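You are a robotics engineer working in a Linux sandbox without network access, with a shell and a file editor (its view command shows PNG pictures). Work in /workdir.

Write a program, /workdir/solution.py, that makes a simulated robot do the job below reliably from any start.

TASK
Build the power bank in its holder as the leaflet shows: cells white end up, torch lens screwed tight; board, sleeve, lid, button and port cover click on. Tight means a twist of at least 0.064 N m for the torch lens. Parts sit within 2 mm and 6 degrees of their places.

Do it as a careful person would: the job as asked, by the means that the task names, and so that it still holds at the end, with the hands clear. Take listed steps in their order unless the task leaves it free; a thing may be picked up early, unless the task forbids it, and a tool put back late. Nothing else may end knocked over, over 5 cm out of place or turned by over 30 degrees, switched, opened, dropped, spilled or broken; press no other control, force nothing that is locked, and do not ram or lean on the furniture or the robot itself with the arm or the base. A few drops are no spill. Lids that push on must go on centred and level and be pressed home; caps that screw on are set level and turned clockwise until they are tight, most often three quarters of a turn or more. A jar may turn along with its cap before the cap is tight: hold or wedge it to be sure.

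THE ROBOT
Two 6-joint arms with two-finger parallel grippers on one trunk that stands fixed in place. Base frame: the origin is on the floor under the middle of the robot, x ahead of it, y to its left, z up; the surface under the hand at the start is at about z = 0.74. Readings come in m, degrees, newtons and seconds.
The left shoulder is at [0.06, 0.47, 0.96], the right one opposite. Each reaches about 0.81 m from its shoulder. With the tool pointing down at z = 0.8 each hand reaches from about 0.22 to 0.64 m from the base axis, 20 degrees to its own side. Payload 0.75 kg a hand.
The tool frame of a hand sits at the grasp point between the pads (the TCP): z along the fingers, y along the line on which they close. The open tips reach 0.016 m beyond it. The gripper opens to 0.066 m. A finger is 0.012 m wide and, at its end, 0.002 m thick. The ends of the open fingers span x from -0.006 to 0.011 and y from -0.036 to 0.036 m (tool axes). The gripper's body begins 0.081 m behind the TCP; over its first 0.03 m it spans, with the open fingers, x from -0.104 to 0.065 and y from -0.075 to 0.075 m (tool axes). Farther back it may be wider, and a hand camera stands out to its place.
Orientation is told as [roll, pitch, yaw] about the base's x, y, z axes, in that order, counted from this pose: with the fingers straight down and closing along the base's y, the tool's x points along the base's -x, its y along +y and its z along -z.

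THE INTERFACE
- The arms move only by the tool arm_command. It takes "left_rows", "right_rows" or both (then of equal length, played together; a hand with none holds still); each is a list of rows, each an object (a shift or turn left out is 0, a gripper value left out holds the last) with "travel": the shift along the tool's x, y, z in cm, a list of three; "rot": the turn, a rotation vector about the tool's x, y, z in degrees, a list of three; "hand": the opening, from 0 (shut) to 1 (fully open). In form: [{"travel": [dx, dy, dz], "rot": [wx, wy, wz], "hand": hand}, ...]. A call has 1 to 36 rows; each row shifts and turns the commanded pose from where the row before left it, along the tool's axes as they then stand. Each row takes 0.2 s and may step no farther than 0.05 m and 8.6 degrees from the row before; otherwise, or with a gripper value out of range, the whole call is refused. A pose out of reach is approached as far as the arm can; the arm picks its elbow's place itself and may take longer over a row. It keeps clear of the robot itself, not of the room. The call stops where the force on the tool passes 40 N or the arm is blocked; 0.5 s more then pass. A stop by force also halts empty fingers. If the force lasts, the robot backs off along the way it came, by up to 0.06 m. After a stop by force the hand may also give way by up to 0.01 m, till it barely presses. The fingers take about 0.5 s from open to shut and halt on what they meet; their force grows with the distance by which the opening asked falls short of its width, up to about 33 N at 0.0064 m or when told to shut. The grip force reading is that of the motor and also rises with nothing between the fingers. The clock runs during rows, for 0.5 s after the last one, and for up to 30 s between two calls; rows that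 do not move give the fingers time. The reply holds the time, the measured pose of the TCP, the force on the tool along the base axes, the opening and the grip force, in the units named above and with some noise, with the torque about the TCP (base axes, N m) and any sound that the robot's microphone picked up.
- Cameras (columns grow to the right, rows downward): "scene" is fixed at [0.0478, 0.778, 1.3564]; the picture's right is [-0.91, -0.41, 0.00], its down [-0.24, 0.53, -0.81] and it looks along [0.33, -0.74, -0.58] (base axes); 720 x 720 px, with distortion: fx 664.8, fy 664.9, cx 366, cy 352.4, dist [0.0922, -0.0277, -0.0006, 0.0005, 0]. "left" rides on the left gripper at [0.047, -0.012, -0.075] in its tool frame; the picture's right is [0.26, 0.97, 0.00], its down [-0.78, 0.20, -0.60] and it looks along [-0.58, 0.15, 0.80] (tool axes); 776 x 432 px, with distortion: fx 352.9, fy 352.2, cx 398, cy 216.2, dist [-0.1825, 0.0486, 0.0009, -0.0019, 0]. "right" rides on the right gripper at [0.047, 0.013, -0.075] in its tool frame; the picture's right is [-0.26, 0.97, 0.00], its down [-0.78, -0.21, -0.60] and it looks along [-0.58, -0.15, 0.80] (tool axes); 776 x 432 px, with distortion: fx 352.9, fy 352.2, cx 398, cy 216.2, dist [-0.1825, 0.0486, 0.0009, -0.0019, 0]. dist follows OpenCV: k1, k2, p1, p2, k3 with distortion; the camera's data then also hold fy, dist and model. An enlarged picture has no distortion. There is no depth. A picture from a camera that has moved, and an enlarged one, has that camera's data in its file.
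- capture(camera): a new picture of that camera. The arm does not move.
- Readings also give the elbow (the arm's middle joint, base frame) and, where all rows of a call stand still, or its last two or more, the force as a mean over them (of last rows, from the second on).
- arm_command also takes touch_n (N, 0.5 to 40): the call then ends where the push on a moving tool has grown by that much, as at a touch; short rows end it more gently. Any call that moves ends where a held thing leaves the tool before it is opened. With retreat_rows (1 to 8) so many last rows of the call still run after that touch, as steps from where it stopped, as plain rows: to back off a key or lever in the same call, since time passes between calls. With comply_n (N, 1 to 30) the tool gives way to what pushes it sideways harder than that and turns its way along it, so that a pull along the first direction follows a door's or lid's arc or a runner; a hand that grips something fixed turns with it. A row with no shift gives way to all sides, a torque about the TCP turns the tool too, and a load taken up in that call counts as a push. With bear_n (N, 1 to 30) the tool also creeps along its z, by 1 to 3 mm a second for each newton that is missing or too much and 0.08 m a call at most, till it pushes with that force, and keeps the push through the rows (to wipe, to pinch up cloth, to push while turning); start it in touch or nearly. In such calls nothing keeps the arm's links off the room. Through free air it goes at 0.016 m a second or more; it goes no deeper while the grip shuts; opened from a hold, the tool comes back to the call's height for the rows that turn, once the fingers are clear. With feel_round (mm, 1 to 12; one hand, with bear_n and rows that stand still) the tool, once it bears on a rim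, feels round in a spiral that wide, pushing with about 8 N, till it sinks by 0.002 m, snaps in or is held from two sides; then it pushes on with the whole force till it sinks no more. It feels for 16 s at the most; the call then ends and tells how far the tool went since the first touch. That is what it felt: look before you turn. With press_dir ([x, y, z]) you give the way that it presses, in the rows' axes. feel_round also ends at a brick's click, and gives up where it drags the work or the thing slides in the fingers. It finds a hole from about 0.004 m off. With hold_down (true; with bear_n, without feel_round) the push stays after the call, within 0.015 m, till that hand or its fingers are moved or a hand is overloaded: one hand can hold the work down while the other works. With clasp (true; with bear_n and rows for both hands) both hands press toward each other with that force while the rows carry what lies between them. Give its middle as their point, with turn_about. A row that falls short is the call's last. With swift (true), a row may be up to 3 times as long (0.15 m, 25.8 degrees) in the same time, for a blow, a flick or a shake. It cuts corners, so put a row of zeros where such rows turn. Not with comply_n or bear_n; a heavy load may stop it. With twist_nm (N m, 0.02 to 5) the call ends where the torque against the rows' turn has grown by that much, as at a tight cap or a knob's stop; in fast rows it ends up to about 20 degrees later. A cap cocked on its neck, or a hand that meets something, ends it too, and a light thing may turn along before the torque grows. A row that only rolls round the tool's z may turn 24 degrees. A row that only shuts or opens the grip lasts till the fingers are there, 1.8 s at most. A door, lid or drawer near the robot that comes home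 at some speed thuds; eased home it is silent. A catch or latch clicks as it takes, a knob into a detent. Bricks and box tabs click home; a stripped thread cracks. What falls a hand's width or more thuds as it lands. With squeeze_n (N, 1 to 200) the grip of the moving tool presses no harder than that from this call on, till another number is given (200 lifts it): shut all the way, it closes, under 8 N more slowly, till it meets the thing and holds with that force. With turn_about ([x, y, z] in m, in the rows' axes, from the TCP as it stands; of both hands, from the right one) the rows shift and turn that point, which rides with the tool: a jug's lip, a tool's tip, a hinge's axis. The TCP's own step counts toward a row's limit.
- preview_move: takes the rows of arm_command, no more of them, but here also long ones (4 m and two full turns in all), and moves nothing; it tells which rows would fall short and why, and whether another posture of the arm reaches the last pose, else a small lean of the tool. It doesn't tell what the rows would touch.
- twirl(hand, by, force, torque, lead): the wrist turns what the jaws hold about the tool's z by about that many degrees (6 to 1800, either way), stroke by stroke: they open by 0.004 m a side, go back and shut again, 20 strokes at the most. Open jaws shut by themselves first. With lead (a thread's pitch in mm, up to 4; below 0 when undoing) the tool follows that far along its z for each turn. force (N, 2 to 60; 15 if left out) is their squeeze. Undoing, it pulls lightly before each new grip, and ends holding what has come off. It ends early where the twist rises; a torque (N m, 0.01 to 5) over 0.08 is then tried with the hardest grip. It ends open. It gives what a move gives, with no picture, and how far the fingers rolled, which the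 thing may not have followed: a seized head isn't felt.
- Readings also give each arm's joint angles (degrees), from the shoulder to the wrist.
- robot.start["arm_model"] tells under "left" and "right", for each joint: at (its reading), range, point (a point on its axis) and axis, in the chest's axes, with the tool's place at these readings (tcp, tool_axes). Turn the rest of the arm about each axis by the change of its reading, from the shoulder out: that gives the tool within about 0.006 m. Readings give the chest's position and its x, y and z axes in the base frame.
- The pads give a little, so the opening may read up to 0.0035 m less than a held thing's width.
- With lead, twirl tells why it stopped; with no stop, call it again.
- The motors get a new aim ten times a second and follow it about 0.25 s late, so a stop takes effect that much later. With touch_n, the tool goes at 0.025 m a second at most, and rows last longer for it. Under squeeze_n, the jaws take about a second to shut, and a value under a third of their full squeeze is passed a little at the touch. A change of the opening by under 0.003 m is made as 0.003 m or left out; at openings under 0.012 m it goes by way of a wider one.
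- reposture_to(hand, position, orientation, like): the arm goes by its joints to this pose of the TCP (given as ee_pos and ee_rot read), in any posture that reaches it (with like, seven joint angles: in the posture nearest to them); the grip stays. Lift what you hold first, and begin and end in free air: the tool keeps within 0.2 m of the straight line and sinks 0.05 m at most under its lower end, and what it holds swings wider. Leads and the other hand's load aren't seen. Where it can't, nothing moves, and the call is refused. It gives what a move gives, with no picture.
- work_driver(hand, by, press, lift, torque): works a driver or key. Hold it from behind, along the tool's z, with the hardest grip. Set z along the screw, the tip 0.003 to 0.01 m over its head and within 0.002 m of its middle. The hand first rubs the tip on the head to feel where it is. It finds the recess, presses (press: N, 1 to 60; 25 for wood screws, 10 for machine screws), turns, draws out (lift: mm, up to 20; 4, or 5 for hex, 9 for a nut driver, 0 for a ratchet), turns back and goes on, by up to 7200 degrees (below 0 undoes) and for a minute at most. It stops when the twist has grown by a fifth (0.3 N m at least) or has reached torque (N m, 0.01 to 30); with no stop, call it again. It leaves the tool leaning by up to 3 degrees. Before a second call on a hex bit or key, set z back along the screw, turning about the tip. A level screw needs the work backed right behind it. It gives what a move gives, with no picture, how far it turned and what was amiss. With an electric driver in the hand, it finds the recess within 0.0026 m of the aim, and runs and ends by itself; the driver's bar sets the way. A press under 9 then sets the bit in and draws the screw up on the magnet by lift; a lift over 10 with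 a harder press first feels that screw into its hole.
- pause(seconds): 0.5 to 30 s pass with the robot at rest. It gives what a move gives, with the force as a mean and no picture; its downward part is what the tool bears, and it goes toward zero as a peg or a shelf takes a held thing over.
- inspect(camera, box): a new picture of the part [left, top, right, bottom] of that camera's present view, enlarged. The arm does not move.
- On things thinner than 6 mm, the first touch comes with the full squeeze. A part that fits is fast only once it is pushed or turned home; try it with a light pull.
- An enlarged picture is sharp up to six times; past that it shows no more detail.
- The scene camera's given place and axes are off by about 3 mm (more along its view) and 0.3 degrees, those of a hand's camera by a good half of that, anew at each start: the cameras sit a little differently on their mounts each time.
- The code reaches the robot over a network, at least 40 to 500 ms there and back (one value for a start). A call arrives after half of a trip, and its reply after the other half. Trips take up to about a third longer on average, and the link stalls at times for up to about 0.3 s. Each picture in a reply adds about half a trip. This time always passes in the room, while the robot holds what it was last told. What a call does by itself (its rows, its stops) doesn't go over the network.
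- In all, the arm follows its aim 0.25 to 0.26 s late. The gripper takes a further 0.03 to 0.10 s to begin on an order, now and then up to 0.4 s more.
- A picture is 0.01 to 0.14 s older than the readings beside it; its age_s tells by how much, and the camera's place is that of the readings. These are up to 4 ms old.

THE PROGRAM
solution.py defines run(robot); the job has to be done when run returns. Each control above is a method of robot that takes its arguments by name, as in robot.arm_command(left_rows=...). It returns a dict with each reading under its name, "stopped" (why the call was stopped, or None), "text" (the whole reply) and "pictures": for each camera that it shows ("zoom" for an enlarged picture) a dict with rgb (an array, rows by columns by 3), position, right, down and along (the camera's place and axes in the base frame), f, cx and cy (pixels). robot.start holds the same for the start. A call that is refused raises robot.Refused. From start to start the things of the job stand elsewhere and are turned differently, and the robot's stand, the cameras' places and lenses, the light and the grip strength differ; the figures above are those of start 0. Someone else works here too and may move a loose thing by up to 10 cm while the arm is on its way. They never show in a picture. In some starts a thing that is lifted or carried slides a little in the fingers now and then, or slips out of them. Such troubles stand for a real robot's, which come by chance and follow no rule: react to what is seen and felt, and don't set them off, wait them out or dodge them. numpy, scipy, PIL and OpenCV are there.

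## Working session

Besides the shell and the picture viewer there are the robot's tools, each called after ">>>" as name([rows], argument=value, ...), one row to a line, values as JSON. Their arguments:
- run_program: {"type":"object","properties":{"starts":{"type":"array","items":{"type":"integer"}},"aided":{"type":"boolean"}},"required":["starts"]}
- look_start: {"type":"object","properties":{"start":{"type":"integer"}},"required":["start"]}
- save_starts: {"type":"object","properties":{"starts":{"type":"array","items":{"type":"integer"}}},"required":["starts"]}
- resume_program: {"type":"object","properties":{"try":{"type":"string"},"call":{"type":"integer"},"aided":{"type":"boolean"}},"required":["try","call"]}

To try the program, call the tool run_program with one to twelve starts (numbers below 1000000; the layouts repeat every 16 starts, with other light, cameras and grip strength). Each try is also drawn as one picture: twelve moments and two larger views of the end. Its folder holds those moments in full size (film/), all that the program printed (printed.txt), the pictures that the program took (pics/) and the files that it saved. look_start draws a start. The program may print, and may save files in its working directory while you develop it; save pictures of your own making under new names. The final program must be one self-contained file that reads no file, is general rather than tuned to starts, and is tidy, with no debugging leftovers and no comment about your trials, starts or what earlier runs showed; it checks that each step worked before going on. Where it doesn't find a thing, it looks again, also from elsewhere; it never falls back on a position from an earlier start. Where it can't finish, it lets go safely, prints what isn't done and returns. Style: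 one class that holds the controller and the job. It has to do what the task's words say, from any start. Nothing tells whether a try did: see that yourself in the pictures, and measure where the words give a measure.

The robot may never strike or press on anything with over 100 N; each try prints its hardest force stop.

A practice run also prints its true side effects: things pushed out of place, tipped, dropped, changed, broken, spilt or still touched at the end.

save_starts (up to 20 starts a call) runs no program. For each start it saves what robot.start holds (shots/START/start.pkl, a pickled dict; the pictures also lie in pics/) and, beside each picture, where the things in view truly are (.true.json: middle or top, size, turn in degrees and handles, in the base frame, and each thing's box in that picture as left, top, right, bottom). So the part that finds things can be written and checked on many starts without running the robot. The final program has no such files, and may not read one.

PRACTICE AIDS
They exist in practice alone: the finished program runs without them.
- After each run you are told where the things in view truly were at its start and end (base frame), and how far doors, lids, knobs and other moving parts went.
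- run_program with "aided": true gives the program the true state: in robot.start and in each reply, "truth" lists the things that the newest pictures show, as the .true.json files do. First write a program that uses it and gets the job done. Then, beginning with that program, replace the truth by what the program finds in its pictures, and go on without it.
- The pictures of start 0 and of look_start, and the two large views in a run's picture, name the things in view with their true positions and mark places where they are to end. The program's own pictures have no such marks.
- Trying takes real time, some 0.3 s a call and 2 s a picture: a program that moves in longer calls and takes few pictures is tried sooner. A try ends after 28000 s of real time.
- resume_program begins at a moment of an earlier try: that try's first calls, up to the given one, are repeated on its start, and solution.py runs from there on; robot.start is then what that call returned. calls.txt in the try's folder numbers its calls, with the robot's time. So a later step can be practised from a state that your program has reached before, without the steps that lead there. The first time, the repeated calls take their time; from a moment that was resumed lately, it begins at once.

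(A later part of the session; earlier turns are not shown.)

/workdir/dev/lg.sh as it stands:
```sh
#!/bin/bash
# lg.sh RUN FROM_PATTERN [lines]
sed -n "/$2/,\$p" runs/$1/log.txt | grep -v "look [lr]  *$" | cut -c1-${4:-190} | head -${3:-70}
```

```bash
cd /workdir; dev/lg.sh 041_start164 "REL lens" 130 220 | cut -c1-220
```

```text
561 1017s REL lens [0.0 -0.0 3.5 -0.0 0.1 0.0] 
564 1024s look l lid:91/0.95/0 lens:72/0.64/1 
568 1032s steer 4 [1.0 0.4 2.8 -0.2 -0.2 -0.0] [-0.6 0.4 -0.9 0.3 0.2 0.1]
569 1035s attach lens width 26.7 9.3
    f 570 [-0.8 1.0 2.8 0.6 -0.0 -119.9] F [-5.6 2.7 1.9]
570 1040s stroke 120 False [-0.08, -0.06, 0.07] 0.09
    f 571 [-1.8 0.7 0.2 0.3 0.3 -120.1] F [-6.0 3.4 0.4]
574 1051s look l lid:86/0.97/15 lens:72/0.68/2 
577 1057s steer 3 [-0.3 -2.2 2.5 -0.4 -0.3 -0.4] [-1.1 -0.2 -0.2 0.0 0.1 -0.1]
578 1059s attach lens width 26.4 5.7
    f 579 [-0.2 0.3 0.9 0.4 0.3 -119.9] F [-5.7 2.8 2.6]
579 1066s stroke 120 False [-0.07, -0.07, 0.05] 0.09
    f 580 [-0.6 0.7 0.7 0.5 0.3 -120.1] F [0.8 -0.6 0.9]
583 1076s look l lid:91/0.98/1 lens:72/0.68/2 
586 1082s steer 3 [0.5 -1.1 2.9 -0.3 -0.2 -0.1] [-0.2 -0.9 -1.2 -0.1 0.0 -0.1]
587 1084s attach lens width 26.1 9.1
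    f 588 [-0.2 1.7 1.8 0.4 0.0 -120.1] F [-5.9 3.3 1.8]
588 1090s stroke 120 False [-0.07, -0.14, 0.11] 0.09
    f 589 [-1.4 1.2 -0.6 0.2 0.5 -120.2] F [-6.1 2.6 0.2]
592 1100s look l lid:91/0.98/3 lens:72/0.68/1 
593 1103s steer 1 [-0.0 1.3 -0.3 0.2 -0.1 -0.1]
594 1105s attach lens width 26.1 9.9
    f 595 [-0.7 1.7 1.2 0.4 0.2 -120.0] F [-5.3 3.3 1.5]
595 1112s stroke 120 False [-0.06, -0.08, 0.06] 0.09
    f 596 [-0.7 1.5 -0.3 0.6 0.3 -120.1] F [1.1 -0.5 0.8]
599 1122s look l lid:88/0.95/7 lens?:72/0.31/3 
603 1131s steer 4 [-0.5 0.8 -2.6 0.2 0.3 -0.1] [-0.2 1.1 -1.0 0.1 0.2 0.2]
604 1133s attach lens width 26.1 9.1
    f 605 [-0.3 1.0 -0.6 0.2 0.1 -119.9] F [-5.6 3.1 1.8]
605 1140s stroke 120 False [-0.06, -0.05, 0.06] 0.09
    f 606 [-0.6 1.1 -1.8 0.2 0.1 -120.2] F [-5.5 2.9 2.0]
609 1151s look l lid:91/0.97/2 lens:72/0.62/0 
611 1155s steer 2 [0.7 -0.9 2.4 -0.3 -0.2 -0.1] [-0.3 1.0 -0.4 0.1 -0.0 0.2]
612 1157s attach lens width 26.1 9.5
   ! 613 ['stopped in row 24 (left hand): the torque grew by the amount asked; the commanded pose is now the measured one']
    f 614 [-0.5 1.1 -0.0 -0.1 0.3 -115.9] F [-3.3 1.7 -0.5]
614 1166s stroke 116 True [-0.12, -0.1, 0.13] 0.09
    f 615 [-0.5 1.8 1.6 0.0 0.4 -116.0] F [-3.7 2.5 -0.8]
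618 1176s look l lid:89/1.00/3 lens:72/0.67/0 
619 1179s steer 1 [-0.3 0.4 -0.5 0.1 0.1 0.1]
620 1180s attach lens width 26.4 19.8
   ! 621 ['stopped in row 3 (left hand): the torque grew by the amount asked; the commanded pose is now the measured one']
    f 622 [-0.2 -0.2 0.4 -0.1 -0.1 -1.4] F [1.8 -4.3 0.1]
622 1182s stroke 1 True [0.07, 0.06, 0.06] 0.12
    f 623 [-0.9 -1.0 0.4 -0.3 0.1 -1.4] F [-1.8 1.8 -0.1]
626 1187s look l lid:95/0.98/15 lens?:72/0.31/3 
627 1189s steer 1 [-0.8 -1.0 -0.7 0.2 0.0 -0.2]
628 1191s attach lens width 26.4 19.0
   ! 629 ['stopped in row 7 (left hand): the torque grew by the amount asked; the commanded pose is now the measured one']
    f 630 [-0.0 -0.8 0.3 -0.2 -0.7 -25.5] F [-0.2 0.3 -1.7]
630 1195s stroke 26 True [-0.12, -0.12, -0.12] 0.12
    f 631 [0.6 -1.2 0.1 -0.3 -0.8 -25.8] F [-0.4 0.6 0.1]
634 1201s look l lid:95/0.97/6 lens:72/0.56/8 
634 1201s SEC lens False [-0.6 -2.2 2.0 0.6 3.2 0.0]
634 1201s PLAN lens [525.1 40.6 846.2 3.2 -0.6 -89.7] left direct cost 2.4 lean -24 at [-0.0 -0.0 8.4] cpu 0.2
637 1208s look l lid:126/0.71/1 lens:72/0.94/10 
639 1210s look l lid:101/0.65/1 lens:72/0.88/4 
641 1215s steer 2 [0.3 -0.4 3.7 -0.3 -0.1 0.1] [-0.7 0.3 -0.8 0.1 0.3 -0.1]
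642 1216s attach lens width 26.1 33.2
644 1218s look l lid?:81/0.14/1 lens:65/0.91/0 hand[-1.8 -1.3 0.6 4.0 -5.8 -0.1]
647 1223s look l lid?:135/0.07/0 lens?:63/0.35/0 hand[-1.8 -1.3 0.6 4.0 -5.8 -0.1]
649 1225s look l lid?:132/0.11/1 lens?:63/0.30/1 hand[-1.8 -1.3 0.6 4.0 -5.8 -0.1]
PRINT Trying again: the lens isn't where it should be.
653 1236s look l lid?:0/0.00/0 lens:62/0.76/4 hand[-2.7 -1.9 1.8 5.4 -7.6 -0.1]
   ! 654 ['stopped in row 5 (left hand): the force on the tool passed its limit at 50 N (the readings are from after the ']
656 1239s look l holder?:36/0.33/0 rack?:237/0.35/11 lid?:0/0.00/0 lens:65/0.77/5 hand[-2.3 -1.7 -3.4 7.7 -12.5 -0.1]
   ! 657 ['stopped in row 8 (left hand): the force on the tool passed its limit at 42 N (the readings are from after the ']
659 1243s look l holder?:35/0.37/0 rack?:266/0.28/13 lid?:0/0.00/0 lens:65/0.77/1 hand[-2.6 -1.8 -3.8 9.9 -16.6 -0.1]
   ! 660 ['stopped in row 4 (left hand): the force on the tool passed its limit at 50 N (the readings are from after the ']
   ! 662 ['stopped in row 4 (left hand): the force on the tool passed its limit at 48 N (the readings are from after the ']
   ! 664 ['stopped in row 4 (left hand): the force on the tool passed its limit at 46 N (the readings are from after the ']
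   ! 666 ['stopped in row 4 (left hand): the force on the tool passed its limit at 42 N (the readings are from after the ']
   ! 668 ['stopped in row 4 (left hand): the force on the tool passed its limit at 48 N (the readings are from after the ']
   ! 670 ['stopped in row 4 (left hand): the force on the tool passed its limit at 42 N (the readings are from after the ']
   ! 672 ['stopped in row 11 (left hand): the force on the tool passed its limit at 40 N (the readings are from after the']
674 1262s look l rack?:176/0.27/1 lid?:0/0.00/0 lens?:64/0.22/0 hand[-2.6 -1.8 -3.8 9.9 -16.6 -0.1]
   ! 675 ['stopped in row 4 (left hand): the force on the tool passed its limit at 43 N (the readings are from after the ']
   ! 677 ['stopped in row 4 (left hand): the force on the tool passed its limit at 45 N (the readings are from after the ']
   ! 679 ['stopped in row 4 (left hand): the force on the tool passed its limit at 43 N (the readings are from after the ']
   ! 681 ['stopped in row 4 (left hand): the force on the tool passed its limit at 43 N (the readings are from after the ']
   ! 683 ['stopped in row 4 (left hand): the force on the tool passed its limit at 44 N (the readings are from after the ']
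   ! 685 ['stopped in row 4 (left hand): the force on the tool passed its limit at 46 N (the readings are from after the ']
   ! 687 ['stopped in row 11 (left hand): the force on the tool passed its limit at 40 N (the readings are from after the']
689 1281s look l rack?:196/0.29/9 lid?:0/0.00/0 lens:36/0.92/2 hand[-8.2 -4.9 -5.5 17.7 -30.3 0.3]
   ! 690 ['left hand out of reach, approached as far as the arm can: row 2 (row 2: joint 6 at its end (1 is at the should']
   ! 692 ['left hand out of reach, approached as far as the arm can: row 2 (row 2: joint 6 at its end (1 is at the should']
   ! 694 ['left hand out of reach, approached as far as the arm can: row 2 (row 2: joint 6 at its end (1 is at the should']
   ! 696 ['left hand out of reach, approached as far as the arm can: row 2 (row 2: joint 6 at its end (1 is at the should']
   ! 698 ['left hand out of reach, approached as far as the arm can: row 2 (row 2: joint 6 at its end (1 is at the should']
   ! 700 ['left hand out of reach, approached as far as the arm can: row 2 (row 2: joint 6 at its end (1 is at the should', 'stopped in row 3 (left hand): the force on the tool passed its limit at 40 N (the readings are 
   ! 702 ['left hand out of reach, approached as far as the arm can: row 9 (row 9: joint 6 at its end (1 is at the should']
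704 1299s look l rack?:103/0.40/1 lid:95/0.62/24 lens?:0/0.00/0 hand[-8.2 -4.9 -5.5 17.7 -30.3 0.3]
   ! 705 ['left hand out of reach, approached as far as the arm can: row 2 (row 2: joint 6 at its end (1 is at the should']
   ! 707 ['left hand out of reach, approached as far as the arm can: row 2 (row 2: joint 6 at its end (1 is at the should']
   ! 709 ['left hand out of reach, approached as far as the arm can: row 2 (row 2: joint 6 at its end (1 is at the should']
   ! 711 ['left hand out of reach, approached as far as the arm can: row 2 (row 2: joint 6 at its end (1 is at the should']
   ! 713 ['left hand out of reach, approached as far as the arm can: row 2 (row 2: joint 6 at its end (1 is at the should']
   ! 715 ['left hand out of reach, approached as far as the arm can: row 2 (row 2: joint 6 at its end (1 is at the should']
   ! 717 ['left hand out of reach, approached as far as the arm can: row 10 (row 10: joint 6 at its end (1 is at the shou', 'stopped in row 11 (left hand): the force on the tool passed its limit at 40 N (the readings are
719 1316s look l rack?:112/0.48/1 lid:95/0.64/21 lens?:0/0.00/0 hand[-8.2 -4.9 -5.5 17.7 -30.3 0.3]
   ! 720 ['left hand out of reach, approached as far as the arm can: row 2 (row 2: joint 6 at its end (1 is at the should']
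   ! 722 ['left hand out of reach, approached as far as the arm can: row 1 (row 1: joint 6 at its end (1 is at the should']
   ! 724 ['left hand out of reach, approached as far as the arm can: row 2 (row 2: joint 6 at its end (1 is at the should']
   ! 726 ['left hand out of reach, approached as far as the arm can: row 2 (row 2: joint 6 at its end (1 is at the should']
   ! 728 ['left hand out of reach, approached as far as the arm can: row 2 (row 2: joint 6 at its end (1 is at the should']
   ! 730 ['left hand out of reach, approached as far as the arm can: row 2 (row 2: joint 6 at its end (1 is at the should']
PRINT While putting it aside: the lens can't be centred.
   ! 732 ['left hand out of reach, approached as far as the arm can: row 5 (row 5: joint 6 at its end (1 is at the should']
   ! refused reposture_to it found no way there; nothing moved
734 1335s ROUND lens [447.9 173.6 743.5 -5.5 -10.9 -58.8]
738 1347s look l rack?:295/0.12/1 lid?:197/0.11/1 
741 1354s look l rack?:220/0.15/11 lid?:26/0.04/1 
744 1358s look l rack?:206/0.10/1 lid?:0/0.00/0 
747 1368s look l holder?:35/0.29/0 rack?:256/0.30/15 lid?:3/0.00/0 
750 1376s look l rack?:257/0.22/15 lid?:0/0.00/0 
750 1376s NOT FOUND  cpu 4
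753 1387s look l rack?:266/0.39/15 lid?:0/0.00/0 
755 1389s look l rack?:202/0.44/15 lid?:0/0.00/0 
757 1391s look l rack?:145/0.48/11 lid?:0/0.00/0 
759 1393s look l rack?:261/0.38/18 lid?:0/0.00/0 
761 1395s look l rack?:189/0.28/4 lid?:119/0.24/0 
763 1397s look l lid:96/0.44/1 
765 1402s look l rack?:95/0.39/6 lid?:163/0.36/33 
767 1404s look l rack?:276/0.28/7 lid?:190/0.07/0 
769 1406s look l rack?:276/0.28/11 lid?:146/0.09/0 
771 1408s look l rack?:174/0.15/0 lid?:221/0.11/1 
773 1410s look l rack?:193/0.30/21 lid?:224/0.07/1 
777 1420s look r lid?:0/0.00/0 
779 1422s look r lid?:0/0.00/0 
781 1424s look r lid?:0/0.00/0 
```

```bash
cd /workdir; sed -n 1,330p src/f_main.py
```

```text
# ---------------------------------------------------------------- the builder

SPARE = 0.005
STIFFNESS = np.array([200, 285, 285, 69, 165, 10])
SHOULDER = np.eye(6)[1]
MOST_TRIM = np.r_[[0.006] * 3, [0.7 * DEG] * 3]
LEVEL = np.array([1, 1, 0, 0, 0, 1])
SUNK = 0.0014

# An arm's errors are its joints' offsets and twists of its base, its hand and its camera's mount.
JOINTS, BASE, DRIFT, MOUNT = (slice(6 * k, 6 * k + 6) for k in range(4))
ARM_SPREADS = (np.eye(6) * (2 * DEG) ** 2, spread_of(3, 0.4), spread_of(0.35, 0.06), spread_of((2, 2, 3), 0.25))
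PICTURE_SPREAD = spread_of(0.1, 0.1)
SHIFT = spread_of((1.5, 1.5, 0.3), (0.7, 0.7, 1))
NUDGES = (spread_of((2.5, 2.5, 0.5), (1, 1, 2)), spread_of((7, 7, 4), (4, 4, 7)))
SLIPS = ((1.2, 0.3, 1.5, 1), (3, 0.5, 4, 2), (8, 0.5, 14, 2))
DROPS = (spread_of(3, 3), spread_of((12, 12, 8), (6, 6, 14)))
LET_GO = spread_of((1.5, 1.5, 2), 1.5)
MOST_THINGS = 28
RELAY_COST = 6.5
BRINK = 0.11
ROLL, ROLL_COST = 7 * DEG, 9
LEAST_MERIT, LEAST_SUPPORT, UPRIGHT_FAVOUR = 0.3, 120, 1.2
SURVEY = ((0.3, (0.25, 0.34, 0.43, 0.52, 0.61, 0.70)), (0.06, (0.66, 0.55, 0.45, 0.35, 0.25)))
CLEAR_SIGHT = 22 * DEG
WHITE_END = 0.15
LIGHT_PUSH = 9
RUNNING_DOWN, TIGHTENING = Record(squeeze=8, twist=0.09), Record(squeeze=24, twist=0.12)
THREAD, MOST_TURN = 660 * DEG, 1500 * DEG
MOST_TIME = 3300
TIGHT_GAP = 0.25

# How far a part may be off its place (mm level, mm up, degrees of tilt and of turn) to be home, on its seat, or near.
HOME, CELL_HOME, ON_SEAT, NEAR = (3, 2.6, 2.6, 3), (5, 6, 6, 180), (3, 7, 8, 7), (14, 14, 20, 20)
ON_NECK, SCREWED_DOWN = (4.5, 7, 8, 180), (4.5, 1.8, 8, 180)


def reach_cost(spare):
    return np.where(spare < SPARE, np.inf, (np.maximum(0.04 - spare, 0) / 0.025) ** 2 + (np.maximum(0.012 - spare, 0) / 0.004) ** 2)


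def upright_enough(heights):
    """Whether a tool points down and closes about level, by the upward parts of its x, y and z axes."""
    return (heights[..., 2] < -0.4) & (np.abs(heights[..., 1]) < 0.45)


def looseness(shoulder, q):
    """How far each joint droops under the arm's weight, and how far its friction holds it back."""
    T = forward(shoulder, q)[0]
    reach = np.linalg.norm((wrist_of(T) + 0.07 * T[:3, 2] - shoulder)[:2])
    return np.array([0, 2.2 * reach, 0.45, 0, 0, 0]) * DEG, np.array([0.07, 1.65 * reach, 0.25, 0.1, 0.12, 0.1]) * DEG


def slack_scale(slack):
    return np.r_[np.array(slack)[[0, 0, 1]] * MM, np.array(slack)[[2, 2, 3]] * DEG]


class Builder:
    """Keeps a map of the bench and of the arms' own errors, and builds the power bank by it."""

    def __init__(self, robot):
        self.robot, self.reply = robot, robot.start
        self.things = []
        self.watched = []
        self.snapped = False
        self.failures = []
        self.empty_grasps = 0
        self.least_gap = 1.0
        self.rehearsed = set()
        self.fixtures = [TRUNK]
        self.bare = np.zeros(PLAN.shape[:2], bool)
        self.spread = np.zeros((48 + 6 * MOST_THINGS,) * 2)
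        chest = pose(np.array(self.reply["chest axes"]).T, self.reply["chest position"])
        self.arms = []
        for k, name in enumerate(HANDS):
            read = read_pose(self.reply, name)
            self.arms.append(Record(
                name=name, shoulder=apply(chest, self.reply["arm_model"][name]["point"][1]), aim=read, looked_from=read,
                mount=inverse(read) @ camera_pose(self.reply["pictures"][name]), looks=0, error=np.zeros(24),
                slot=np.arange(24 * k, 24 * k + 24), trim=np.zeros(6), misses=0, wood=None, held=None, grip=None, width=0.0,
                shaken=False))
            for part, spread in zip((JOINTS, BASE, DRIFT, MOUNT), ARM_SPREADS):
                self.forget(self.arms[k].slot[part], spread)
        for arm in self.arms:
            self.anchor(arm)

    def call(self, control, **arguments):
        self.reply = getattr(self.robot, control)(**arguments)
        self.listen(self.reply)
        return self.reply

    def listen(self, reply):
        """Notes whether the part at hand was last heard snapping in or popping out."""
        for sound in re.findall(r"\b(snap|pop)\b", reply.get("text", "")):
            self.snapped = sound == "snap"

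    # ------------------------------------------------------------ the map

    def forget(self, slot, spread):
        self.spread[slot, :] = self.spread[:, slot] = 0
        self.spread[np.ix_(slot, slot)] = spread

    def loosen(self, thing, spread):
        """Allows for a thing having moved, and with it what is built on it."""
        moved = [thing] + [other for other in self.things if other.built and other.kind in RIDERS.get(thing.kind, ())]
        L = np.vstack([lever(thing.pose[:3, 3], other.pose[:3, 3]) for other in moved])
        slots = np.concatenate([other.slot for other in moved])
        self.spread[np.ix_(slots, slots)] += L @ spread @ L.T

    def tie(self, thing, base, spread):
        """Makes the map as sure of a thing as of the base that it stands on, but for the given spread."""
        L = lever(base.pose[:3, 3], thing.pose[:3, 3])
        self.spread[thing.slot, :] = L @ self.spread[base.slot, :]
        self.spread[:, thing.slot] = self.spread[:, base.slot] @ L.T
        self.loosen(thing, spread)

    def play(self, arm, slide, across, pivot, wobbles):
        """The spread of a held part that slides along the pads and across them (mm), pivots (degrees) and wobbles between them."""
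        wobble = wobbles * WOBBLE.get(arm.held.kind, 0.5)
        L = lever(arm.grip.pad, arm.held.in_hand[:3, 3])
        return L @ spread_of((slide, across, slide), (wobble, pivot, wobble)) @ L.T

    def add_thing(self, kind, where, spread):
        first = min(set(range(48, len(self.spread), 6)) - {thing.slot[0] for thing in self.things})
        thing = Record(kind=kind, shape=SHAPES[kind], pose=where, slot=np.arange(first, first + 6), in_hand=None,
                       built=False, touched=False, seen=None, step=None)
        self.things.append(thing)
        self.forget(thing.slot, spread)
        return thing

    def remove(self, thing):
        self.things = [other for other in self.things if other is not thing]

    def all_of(self, kind):
        return [thing for thing in self.things if thing.kind == kind]

    def reading(self, arm):
        return read_pose(self.reply, arm.name)

    def base_error(self, arm):
        return nudged(pose(None, arm.shoulder), arm.error[BASE]) @ pose(None, -arm.shoulder)

    def tool(self, arm, read=None):
        """Where the tool truly is at a reading, by default the latest."""
        q = joints_for(arm.shoulder, self.reading(arm) if read is None else read) + arm.error[JOINTS]
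        return nudged(self.base_error(arm) @ forward(arm.shoulder, q)[0], arm.error[DRIFT])

    def joints_at(self, arm, T):
        """The joint readings at which the tool truly is at T."""
        return joints_for(arm.shoulder, inverse(self.base_error(arm)) @ nudged(T, -arm.error[DRIFT])) - arm.error[JOINTS]

    def spare(self, arm, T):
        """The reach that is left with the tool truly at T."""
        read = forward(arm.shoulder, self.joints_at(arm, T))[0]
        return min(spare_reach(arm.shoulder, wrist_of(read)), spare_reach(arm.shoulder, wrist_of(T)) + 0.005)

    def in_reach(self, arm, T):
        """T, drawn in toward the shoulder as far as need be."""
        T = drawn_in(arm.shoulder, T)
        return drawn_in(arm.shoulder, T, SPARE + spare_reach(arm.shoulder, wrist_of(T)) - self.spare(arm, T))

    def solids(self, leave_out=(), near=None, within=0.0):
        return [solid for thing in self.things if not any(thing is other for other in leave_out)
                and (near is None or np.linalg.norm((thing.pose[:3, 3] - near)[:2]) < within + KINDS[thing.kind].size[0] * MM / 2)
                for solid in placed_solids(thing)]

    def solids_like(self, kind, grow, leave_out=None):
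        return [solid for thing in self.things if thing.kind in BULKS[kind].alike and thing is not leave_out
                for solid in placed_solids(thing, grow)]

    def place_view(self, view):
        arm = view.arm
        view.tool = self.tool(arm, view.read)
        view.pose = view.tool @ nudged(arm.mount, arm.error[MOUNT])
        if arm.held:
            arm.held.pose = view.tool @ arm.held.in_hand

    def relative_motion(self, view, thing):
        """How a thing moves against a camera with each number of the map."""
        arm, at, A = view.arm, thing.pose[:3, 3], np.zeros((6, len(self.spread)))
        A[:, arm.slot[MOUNT]] = -lever(view.pose[:3, 3], at) @ turned_axes(view.tool)
        if thing is arm.held:
            A[:, thing.slot] = turned_axes(view.tool)
        else:
            A[:, thing.slot] = np.eye(6)
            A[:, arm.slot[JOINTS]] = -jacobian(arm.shoulder, joints_for(arm.shoulder, view.read) + arm.error[JOINTS], at)
            A[:, arm.slot[BASE]] = -lever(arm.shoulder, at)
            A[:, arm.slot[DRIFT]] = -lever(view.tool[:3, 3], at)
        return A

    def learn(self, found):
        """Carries what a picture showed about one thing over to the whole map."""
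        gain = self.spread @ found.motion.T @ np.linalg.inv(found.before)
        self.spread -= gain @ (found.before - found.spread) @ gain.T
        self.spread = (self.spread + self.spread.T) / 2
        change = gain @ found.twist
        for arm in self.arms:
            arm.error += change[arm.slot]
        for thing in self.things:
            if thing.in_hand is None:
                thing.pose = nudged(thing.pose, change[thing.slot])
            else:
                thing.in_hand = nudged(thing.in_hand, change[thing.slot])

    def examine(self, view, thing, search=None, doubt=np.zeros((6, 6))):
        """Fits a thing to a picture near where the map has it, searching as widely as the map is unsure."""
        A = self.relative_motion(view, thing)
        spread = A @ self.spread @ A.T + A[:, thing.slot] @ doubt @ A[:, thing.slot].T + PICTURE_SPREAD
        middle = (view.pose[:3, 3] + thing.pose[:3, 3]) / 2
        body = changed(thing, shape=OVERTURNED.get(thing.kind, thing.shape) if tilt_of(thing.pose) > 45 * DEG else thing.shape,
                       others=self.solids([thing], middle, np.linalg.norm((middle - thing.pose[:3, 3])[:2]) + 0.06),
                       green=self.solids_like("cell", 0.5 * MM, thing) if thing.kind == "cell" else [])
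        found = max((fit(view, changed(body, pose=guess), thing.pose, spread)
                     for guess in rough_fits(view, body, spread if search is None else search)),
                    key=lambda f: f.share * f.count ** 0.2 * np.exp(-0.01 * f.surprise))
        found.motion, found.before, found.doubt = A, spread, doubt
        width = np.sqrt(np.trace(spread[:3, :3])) if search is None else 0
        if width > WIDE_SEARCH:
            found.good = found.share > (0.9 if width > 2.5 * WIDE_SEARCH else 0.8) and found.count > max(20, 0.5 * found.whole)
        else:
            least = 0.35 if thing.built and found.surprise < 18 and not doubt.any() else 0.55
            found.good = found.share > least and found.count * found.share >= 10
        found.good &= found.surprise < 60 and all(np.linalg.norm(middle_of(other.kind, other.pose) - middle_of(thing.kind, found.pose)) > 0.011
                                                  for other in self.all_of(thing.kind) if other is not thing)
        return found

    def doubts(self, arm, thing):
        """The spreads by which a thing may have moved since it was last seen."""
        if thing is arm.held:
            return [self.play(arm, *slip) for slip in SLIPS]
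        if thing.built:
            return (SHIFT,) if thing.touched and thing.kind in SWAYING else ()
        return () if thing.kind == "holder" else NUDGES

    def match(self, view, thing, watched=False):
        """Looks for a thing near where the map has it, farther off if it is watched, and learns from it if it is there."""
        hull = hull_points(thing.kind)
        if not in_picture(view, project(view, apply(thing.pose, hull))).any():
            return None
        found = self.examine(view, thing)
        for doubt in self.doubts(view.arm, thing):
            settled = found.good and found.surprise < 18
            if (settled and found.share > 0.85 * watched) or not (found.good or watched):
                break
            again = self.examine(view, thing, doubt=doubt)
            if thing.built:
                again.good &= again.share > 0.8 and again.count > 40
            jump = np.linalg.norm(apply(again.pose, hull) - apply(found.pose, hull), axis=1).max() / MM
            if again.good and again.share > (found.share + 0.01 * jump + (0.05 if settled else -0.1) if found.good else min(0.75, found.share + 0.25)):
                found = again
        if found.good and (thing is not view.arm.held or view.arm.shaken or found.doubt.any()):
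            view.arm.shaken &= thing is not view.arm.held
            thing.touched &= found.share < 0.8 or found.count < 80
            self.loosen(thing, found.doubt)
            self.learn(found)
            self.place_view(view)
        return found

    def turn_to(self, view):
        """Makes a picture the one that the map learns from; the hand's drift differs from place to place."""
        arm = view.arm
        way = difference(view.read, arm.looked_from)
        kept, drift = np.exp(-0.05 - np.linalg.norm(way[:3]) / 0.15 - np.linalg.norm(way[3:])), arm.slot[DRIFT]
        arm.looked_from = view.read
        arm.error[DRIFT] *= kept
        self.spread[drift, :] *= kept
        self.spread[:, drift] *= kept
        self.spread[np.ix_(drift, drift)] += (1 - kept ** 2) * ARM_SPREADS[2]
        self.place_view(view)

    def picture(self, arm):
        reply = self.robot.capture(camera=arm.name)
        picture = reply["pictures"][arm.name]
        self.listen(reply)
        arm.looks += 1
        arm.mount = nudged(arm.mount, difference(inverse(self.reading(arm)) @ camera_pose(picture), arm.mount) / arm.looks)
        view = make_view(picture, finger_screens(self.reply[arm.name + "_width"], nudged(arm.mount, arm.error[MOUNT])))
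        view.arm, view.read, view.wood = arm, camera_pose(picture) @ inverse(arm.mount), arm.wood
        self.turn_to(view)
        return view

    def look(self, arm):
        """Takes a picture and brings the map into line with it."""
        view = self.picture(arm)
        for thing in sorted(self.things, key=lambda t: -KINDS[t.kind].size[0] / np.linalg.norm(t.pose[:3, 3] - view.pose[:3, 3])):
            thing.seen = self.match(view, thing, any(thing is other for other in self.watched))
        if arm.wood is not None:
            self.chart(view)
        return view

    # ------------------------------------------------------------ finding

    def sightings(self, views, kind, sign):
        """The things of a kind that pictures show on the table by a sign and the map hasn't, the clearest first."""
        sightings, on_side = [], abs(sign.rest[2, 2]) < 0.5
        search = spread_of((4, 4, 0.1), (0.1, 0.1, 1 if KINDS[kind].turns == ROUND and not on_side else sign.turn / 2))
        for view in views:
            self.place_view(view)
            for patch in patches(view, sign, {"cell": 12, "rack": 8}.get(kind, 3)):
                for flip in (0, np.pi) if KINDS[kind].turns == 1 or on_side else (0,):
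                    guess = flat_pose(*patch.place, sign.foot, patch.yaw + flip) @ sign.rest
                    if self.taken(kind, guess, sign.propped):
                        continue
                    thing = self.add_thing(kind, guess, sign.spread)
                    found = self.examine(view, thing, search)
                    self.remove(thing)
                    merit = found.share ** 2 * found.count / (found.count + 0.3 * found.whole) * (0.5 + 0.6 * patch.score)
                    if found.share > 0.7 and found.surprise < 20 and found.count > max(25, 0.45 * found.whole) and merit > LEAST_MERIT:
                        sightings.append(Record(view=view, place=inverse(view.pose) @ found.pose, merit=merit))
        return sorted(sightings, key=lambda sighting: -sighting.merit)

    def taken(self, kind, where, propped=False):
        """Whether a thing can't be at a pose for the fixtures or, unless it may be propped on them, for the other things."""
        middle = middle_of(kind, where)
        return clearance(middle[None], self.fixtures) < 0 or not propped and any(
            (np.abs(apply(inverse(thing.pose), middle)[:2]) < np.array(KINDS[thing.kind].size[:2]) * MM / 2 + 0.003).all()
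            for thing in self.things if thing.in_hand is None and (thing.kind, kind) != ("rack", "cell") and not fallen(thing))

    def discover(self, views, kind, near=None):
        """Adds to the map what these pictures show best of a kind, till it has as many as there are; tells whether it found any."""
        missing = self.missing(kind)
        for sighting in self.sightings(views, kind, SIGNS[kind]):
            self.turn_to(sighting.view)
            seen = sighting.view.pose @ sighting.place
            where = flat_pose(*seen[:2, 3], SIGNS[kind].foot, yaw_of(seen))
            if self.missing(kind) and not self.taken(kind, where) and (near is None or np.linalg.norm((where - near)[:2, 3]) < 0.16):
                self.adopt(kind, where, SIGNS[kind].spread, sighting.view, views, spread_of(1, 0.5))
        return self.missing(kind) < missing
```

```bash
cd /workdir; sed -n 330,700p src/f_main.py
```

```text
        return self.missing(kind) < missing

    def vote(self, view, thing, found):
        """1 if a picture bears a thing out, -1 if it speaks against it, and 0 if it shows too little of it."""
        if found and thing.kind in ("cell", "lens") and not fallen(thing):
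            white = whiteness(view, thing.kind, thing.pose, self.solids([thing]))
            if white is not None:
                return 1 if white > WHITE_END and found.share > 0.5 else -1
        return 0 if not found or found.count <= 0.4 * found.whole else 1 if found.share > 0.6 else -1

    def snapshot(self):
        return self.spread.copy(), [arm.error.copy() for arm in self.arms], [(thing, thing.pose, thing.in_hand) for thing in self.things]

    def restore(self, snapshot):
        spread, errors, things = snapshot
        self.spread, self.things = spread.copy(), [thing for thing, _, _ in things]
        for arm, error in zip(self.arms, errors):
            arm.error = error.copy()
        for thing, where, in_hand in things:
            thing.pose, thing.in_hand = where, in_hand

    def adopt(self, kind, where, spread, view, views, search=None):
        """Enters a thing in the map if a picture shows it near a pose and the other pictures don't speak against it."""
        self.turn_to(view)
        before = self.snapshot()
        thing = self.add_thing(kind, where, spread)
        found = self.examine(view, thing, search)
        votes = [1 if found.good else -1]
        if found.good:
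            self.learn(found)
            for other in sorted(views, key=lambda v: (v.arm is not view.arm, np.linalg.norm(difference(v.read, view.read))))[1:]:
                self.turn_to(other)
                votes.append(self.vote(other, thing, self.match(other, thing)))
        if sum(votes) < 1 + (search is None):
            self.restore(before)
            return False
        if kind == "holder":
            self.fixtures += fixtures_round(thing.pose)
        return True

    def missing(self, kind):
        return (10 if kind == "cell" else 1) - len(self.all_of(kind))

    def vantage(self, arm, eye, target, above_axis=CLEAR_SIGHT):
        """The tool's pose at which the camera sees a target from a place, clear of the fingers."""
        sight = unit(np.subtract(target, eye))
        right = unit(np.cross((1, 0, 0), sight))
        camera = pose(np.c_[right, np.cross(sight, right), sight] @ rot_x(-above_axis), eye)
        return camera @ inverse(arm.mount)

    def view_from(self, arm, goal):
        if min(goal[2, 3], self.tool(arm)[2, 3]) > TABLE + 0.2:
            self.follow(arm, self.way(arm, self.tool(arm), goal), FULL_OPENING)
        else:
            self.travel(arm, goal, FULL_OPENING)
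        return self.look(arm)

    def survey(self, kinds, offset=0.0):
        """Looks over the whole bench with both hands' cameras."""
        views = []
        for arm in self.arms:
            self.make_room(arm)
            side = np.sign(arm.shoulder[1])
            goals = [self.vantage(arm, (0.22 + 0.3 * (x - 0.24), side * (y + offset), 1.09), (x + offset, side * (y + offset), TABLE))
                     for y, xs in SURVEY for x in xs]
            own = [self.view_from(arm, self.in_reach(arm, goal)) for goal in goals]
            arm.wood = wood_colour(own) if arm.wood is None else arm.wood
            for view in own:
                view.wood = arm.wood
            views += own
        for kind in kinds:
            self.discover(views, kind)
        for view in views:
            self.place_view(view)
            self.chart(view)
        return views

    def chart(self, view):
        """Notes where a picture shows the bare table."""
        self.bare |= from_above(view, "wood", 0) > 0.6

    def look_round(self, place):
        """Pictures of a place from as far apart as the nearer arm can take them."""
        arm = min(self.arms, key=lambda a: np.linalg.norm(a.shoulder - place))
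        self.make_room(arm)
        solids = self.solids() + self.fixtures
        stands = []
        for zenith in np.array([45, 30, 15]) * DEG:
            for azimuth in np.arange(12) * 30 * DEG:
                side = rot_z(azimuth) @ rot_y(zenith) @ UP
                T = self.vantage(arm, place + side * 0.25 / np.cos(zenith) ** 0.5, place, 15 * DEG)
                if self.stance_cost(arm, T, FULL_OPENING, solids, 0) < np.inf and self.gaps(T, FULL_OPENING, solids).min() > 5:
                    stands.append((side, T))
        chosen = stands[:1]
        while len(chosen) < min(5, len(stands)):
            chosen.append(min(stands, key=lambda stand: max(stand[0] @ side for side, _ in chosen)))
        return [self.view_from(arm, T) for _, T in sorted(chosen, key=lambda stand: stand[0][1])]

    def stray_colour(self, views, kind, points):
        """How far the pictures agree (-1 to 1) that something of a kind's colour, which the map hasn't, is at each point."""
        solids, alike = self.solids() + self.fixtures, self.solids_like(kind, 1.5 * MM)
        votes, voters = np.zeros(len(points)), np.ones(len(points))
        for view in views:
            self.place_view(view)
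            eye, pixels = view.pose[:3, 3], project(view, points)
            rows = np.flatnonzero(in_picture(view, pixels))
            rows = rows[~out_of_sight(view, points[rows], solids) & ~blocked(2 * points[rows] - eye, eye, alike)]
            votes[rows] += 2 * sample(np.max([colour_match(view, colour) for colour in BULKS[kind].colours], axis=0), pixels[rows]) - 1
            voters[rows] += 1
        return votes / voters

    def slanted(self, views, kind, near):
        """The poses in which a part may lie or lean near a place, by the room that its colour fills."""
        origin = np.r_[near[:2], TABLE]
        score, middle, R = best_fill(self.stray_colour(views, kind, ROOM.reshape(-1, 3) + origin).reshape(ROOM.shape[:3]), BULKS[kind].points)
        return both_ways_up(kind, origin + middle, R) if score > 0.1 else []

    def discover_fallen(self, views, near):
        """Adds to the map a cell that lies or leans near a place; tells whether there is one."""
        ends = self.slanted(views, "cell", near)
        if not any(self.adopt("cell", end, spread_of(4, (6, 6, 8)), view, views) for view in views for end in ends):
            return False
        cell = self.things[-1]
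        ends, others = both_ways_up("cell", middle_of("cell", cell.pose), cell.pose[:3, :3]), self.solids([cell])
        for view in views:
            self.place_view(view)
        signs = [[white - WHITE_END for view in views if (white := whiteness(view, "cell", end, others)) is not None] for end in ends]
        cell.pose = ends[np.argmax([max(each, default=0.05 * end[2, 2]) for each, end in zip(signs, ends)])]
        self.forget(cell.slot, spread_of(2.5, 3))
        return True

    def support(self, views, thing):
        """The edge points of a thing that the pictures bear out less twice those that they don't, and all that are in sight."""
        fits = []
        for view in views:
            self.turn_to(view)
            fits.append(self.examine(view, thing))
        return sum(found.count * (3 * found.share - 2) for found in fits), sum(found.count for found in fits)

    def refined(self, views, kind, where):
        """A rough pose of a thing that the map hasn't, drawn onto its edges by one picture after another."""
        for view in views * 2:
            self.place_view(view)
            thing = self.add_thing(kind, where, spread_of(3, 3))
            where = self.examine(view, thing).pose
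            self.remove(thing)
        return where

    def discover_lying(self, views, kind, near):
        """Enters a dropped part in the map in whichever way of lying the pictures bear out best; tells whether there is one."""
        trials = []
        for part in self.all_of(kind):
            trials.append((UPRIGHT_FAVOUR * self.support(views, part)[0], self.snapshot()))
            self.remove(part)
        blank = self.snapshot()

        def weigh(where, spread, view):
            if self.adopt(kind, where, spread, view, views, spread_of(1, 0.5)):
                support, most = self.support(views, self.things[-1])
                if support > max(0.42 * most, LEAST_SUPPORT):
                    trials.append((support * (UPRIGHT_FAVOUR if where[2, 2] > 0.9 else 1), self.snapshot()))
                self.restore(blank)

        for sign in lying_signs(kind):
            for sighting in self.sightings(views, kind, sign)[:4]:
                self.turn_to(sighting.view)
                weigh(sighting.view.pose @ sighting.place, sign.spread, sighting.view)
        for where in self.slanted(views, kind, near) if kind in BULKS else ():
            weigh(self.refined(views, kind, where), spread_of(2, 2), views[-1])
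        if trials:
            self.restore(max(trials, key=lambda trial: trial[0])[1])
        return bool(trials)

    def search_round(self, kind, near, guesses=()):
        """Looks for a thing at some poses and round a place, whichever way it lies; tells whether it was found."""
        views = self.look_round(middle_of(kind, near))

        def at_guesses(spread):
            return any(self.adopt(kind, guess, spread, view, views) for guess in guesses for view in views)

        found = at_guesses(DROPS[0]) or self.discover(views, kind, near)
        if kind == "cell":
            found = found or self.discover_fallen(views, near[:3, 3])
        elif kind in SMALL_PARTS or not found:
            found = self.discover_lying(views, kind, middle_of(kind, near))
        return found or at_guesses(DROPS[1])

    def suspects(self, views, kind):
        """The few poses at which pictures of the whole bench hint at a thing that has been dropped."""
        poses, signs = [], () if kind == "cell" else lying_signs(kind)
        if kind in BULKS:
            places, width = PLAN[::2, ::2], KINDS[kind].size[1] * MM
            filled = [self.stray_colour(views, kind, raised(places.reshape(-1, 2), TABLE + share * width)) for share in (0.5, 1.4)]
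            best = uniform_filter(np.max(filled, axis=0).reshape(places.shape[:2]), int(width / PLAN_STEP / 2) + 1).argmax()
            poses.append(flat_pose(*places.reshape(-1, 2)[best], TABLE))
        for sighting in sorted([each for sign in signs for each in self.sightings(views, kind, sign)], key=lambda s: -s.merit):
            where = sighting.view.pose @ sighting.place
            if all(np.linalg.norm((where - other)[:2, 3]) > 0.09 for other in poses):
                poses.append(where)
        return poses[:3]

    def search(self, kind, guesses=()):
        """Finds a thing that the map hasn't: where it is guessed to be first, then all over the bench."""
        missing = self.missing(kind)
        if guesses and self.search_round(kind, guesses[0], guesses):
            return
        for offset in (0.04, -0.04):
            views = self.survey([kind], offset)
            if self.missing(kind) < missing:
                if kind in SMALL_PARTS:
                    self.search_round(kind, self.all_of(kind)[0].pose)
                return
            if any(self.search_round(kind, where) for where in self.suspects(views, kind)):
                return
        raise LookupError(f"the {kind} is nowhere to be seen")

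    # ------------------------------------------------------------ moving

    def send(self, arm, aims, opening=None, **options):
        """Commands the arm through poses as it reads them; tells whether it was stopped."""
        aims, stopped = [drawn_in(arm.shoulder, T) for T in aims], False
        while aims and not stopped:
            rows = []
            while aims and len(rows) < 36:
                way = between(arm.aim, aims[0], 0.045, 8 * DEG)
                aims = aims[len(way) == 1:]
                # The robot takes a row to two decimals, so the aim has to add up the rounded rows.
                step = inverse(arm.aim) @ way[0]
                travel, rot = np.round(100 * step[:3, 3], 2), np.round(rotation_vector(step[:3, :3]) / DEG, 2)
                arm.aim = arm.aim @ pose(rotation(rot * DEG), travel / 100)
                rows.append({"travel": travel.tolist(), "rot": rot.tolist()})
            if opening is not None:
                rows[0]["hand"] = float(np.clip(opening / FULL_OPENING, 0, 1))
            stopped = bool(self.call("arm_command", **{arm.name + "_rows": rows}, **options)["stopped"])
            if stopped or "out of reach" in self.reply["text"]:
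                arm.aim = self.reading(arm)
                self.anchor(arm)
        if arm.held:
            arm.held.pose = self.tool(arm) @ arm.held.in_hand
            if opening is None and self.reply[arm.name + "_width"] < arm.width - 0.0038:
                caught = self.reply[arm.name + "_width"] > 0.0003 and self.reply[arm.name + "_gripper_force"] > 10
                part = self.set_down(arm) if caught else self.detach(arm)
                raise RuntimeError(f"the {part.kind} slipped in the fingers")
        return stopped

    def joints(self, arm):
        return joints_for(arm.shoulder, self.reading(arm))

    def aim_for(self, arm, q, drive=0.0):
        """The command that brings the joints to q, each driven against its friction one way or the other (-1 to 1)."""
        droop, friction = looseness(arm.shoulder, q)
        return nudged(forward(arm.shoulder, q + drive * friction - droop)[0], arm.trim)

    def anchor(self, arm):
        """Sets the arm's command, which stops and limits leave unknown, to where the arm stands."""
        aim = drawn_in(arm.shoulder, self.aim_for(arm, self.joints(arm)))
        with suppress(self.robot.Refused):
            self.call("reposture_to", hand=arm.name, position=aim[:3, 3].tolist(), orientation=read_angles(aim),
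                      like=self.reply[arm.name + "_joint angles"])
            arm.aim = aim

    def strain(self, arm, point):
        """How far the joints' commands have to lead for a point of the tool to press down with a newton."""
        return jacobian(arm.shoulder, self.joints(arm), apply(self.reading(arm), point))[:3].T @ -UP / STIFFNESS

    def follow(self, arm, path, opening=None, lead=0.0, **options):
        """Moves the tool along true poses, leading each joint by what its friction holds it back."""
        q, drive, aims = self.joints(arm), np.zeros(6), []
        for T in path:
            step = self.joints_at(arm, T) - q
            q = q + step
            drive = np.clip(drive + 8 * step / looseness(arm.shoulder, q)[1], -1, 1)
            aims.append(self.aim_for(arm, q + lead, drive))
        return self.send(arm, aims + aims[-1:], opening, **options)

    def slide(self, arm, goal, step=0.012, **options):
        return self.follow(arm, between(self.tool(arm), goal, step, 5 * DEG), **options)

    def miss(self, arm, goal, point):
        """The twist from the tool to its goal, told about a point in the tool's axes."""
        return difference(goal @ pose(None, point), self.tool(arm) @ pose(None, point))

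    def tap(self, arm, goal, point, depth=0.0, lift=0.005):
        """Comes down on a pose, or so much past it, by the shoulder alone, which repeats far better than a move of all joints."""
        q = self.joints_at(arm, goal)
        rate = jacobian(arm.shoulder, q, apply(goal, point))[2, 1]
        high, low = (q + SHOULDER * height / rate for height in (lift, -depth))
        self.send(arm, [self.aim_for(arm, high, -SHOULDER)] * 2
                  + [self.aim_for(arm, low + share * (high - low), SHOULDER) for share in (1, 0.5, 0, 0)])

    def correct(self, arm, miss, point):
        """Makes later commands at this place allow for a part of a miss; the rest is chance."""
        tool = self.tool(arm)
        arm.misses += 1
        arm.trim = np.clip(arm.trim + max(1 / (arm.misses + 0.8), 0.3) * lever(apply(tool, point), tool[:3, 3]) @ miss, -MOST_TRIM, MOST_TRIM)

    def steer(self, arm, goal, slack, point=TIP_MIDDLE, tries=6):
        """Brings the tool to its goal in free air, within the slack (mm level, mm up, degrees of tilt and of turn)."""
        for _ in range(tries):
            self.tap(arm, goal, point)
            miss = self.miss(arm, goal, point)
            self.correct(arm, miss, point)
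            if np.abs(miss / slack_scale(slack)).max() < 1:
                return True
        return False

    def outline_points(self, arm, opening):
        points = [finger_points(opening), BODY_POINTS]
        if arm.held:
            points.append(apply(arm.held.in_hand, hull_points(arm.held.kind)))
        return np.vstack(points)

    def way(self, arm, start, goal, pull=0.0):
        """Poses on the straight line to a goal, turning as the joints do; pull bows the line toward the robot."""
        a, b = (joints_for(arm.shoulder, T) for T in (start, goal))
        count = int(max(np.abs(b - a).sum() / (9 * DEG), np.linalg.norm(difference(start, goal)[:3]) / 0.03)) + 1
        return [self.in_reach(arm, pose(forward(arm.shoulder, a + share * (b - a))[0][:3, :3],
                                        (1 - share) * start[:3, 3] + share * goal[:3, 3] - (pull * np.sin(np.pi * share), 0, 0)))
                for share in np.linspace(0, 1, count + 1)]

    def route(self, arm, goal):
        """A way to the goal that goes up, across above everything, and down."""
        start = self.tool(arm)
        points = self.outline_points(arm, FULL_OPENING)
        solids = self.solids([arm.held]) + self.fixtures
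        best = (-np.inf, None)
        for rise in np.arange(0, 0.16, 0.02):
            for pull in (0, 0.05):
                ends = []
                for T in (start, goal):
                    height = max(start[2, 3], goal[2, 3], TABLE + 0.085 - (apply(T, points)[:, 2].min() - T[2, 3])) + rise
                    ends.append(self.in_reach(arm, shifted(T, (0, 0, height - T[2, 3]))))
                across = self.way(arm, *ends, pull)
                swept = np.vstack([apply(T, points) for T in across])
                margin = min(clearance(swept, solids), swept[:, 2].min() - TABLE - 0.05)
                if margin > best[0] + 0.002:
                    best = (margin, across)
                if best[0] > 0.02:
                    break
            if best[0] > 0.02:
                break
        across = best[1]
        return between(start, across[0], 0.025, 8 * DEG) + across + across[-1:] + between(across[-1], goal, 0.02, 8 * DEG)

    def travel(self, arm, goal, opening=None):
        arm.trim, arm.misses = np.zeros(6), 0
        self.anchor(arm)
        return self.follow(arm, self.route(arm, goal), opening)

    def park(self, arm):
        side = np.sign(arm.shoulder[1])
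        rest = pose(rot_z(-side * 30 * DEG) @ DOWN, arm.shoulder + (0.26, -side * 0.06, 0.03))
        if np.linalg.norm(difference(rest, self.tool(arm))[:3]) > 0.03:
            self.travel(arm, rest)

    def make_room(self, arm):
        for other in self.arms:
            if other is not arm:
                self.park(other)

    def set_fingers(self, arm, opening, **options):
        return self.send(arm, [arm.aim] * 3, opening, **options)

    def rise(self, arm, height, step=0.012, way=UP):
        self.slide(arm, self.in_reach(arm, shifted(self.tool(arm), height * way)), step)
```

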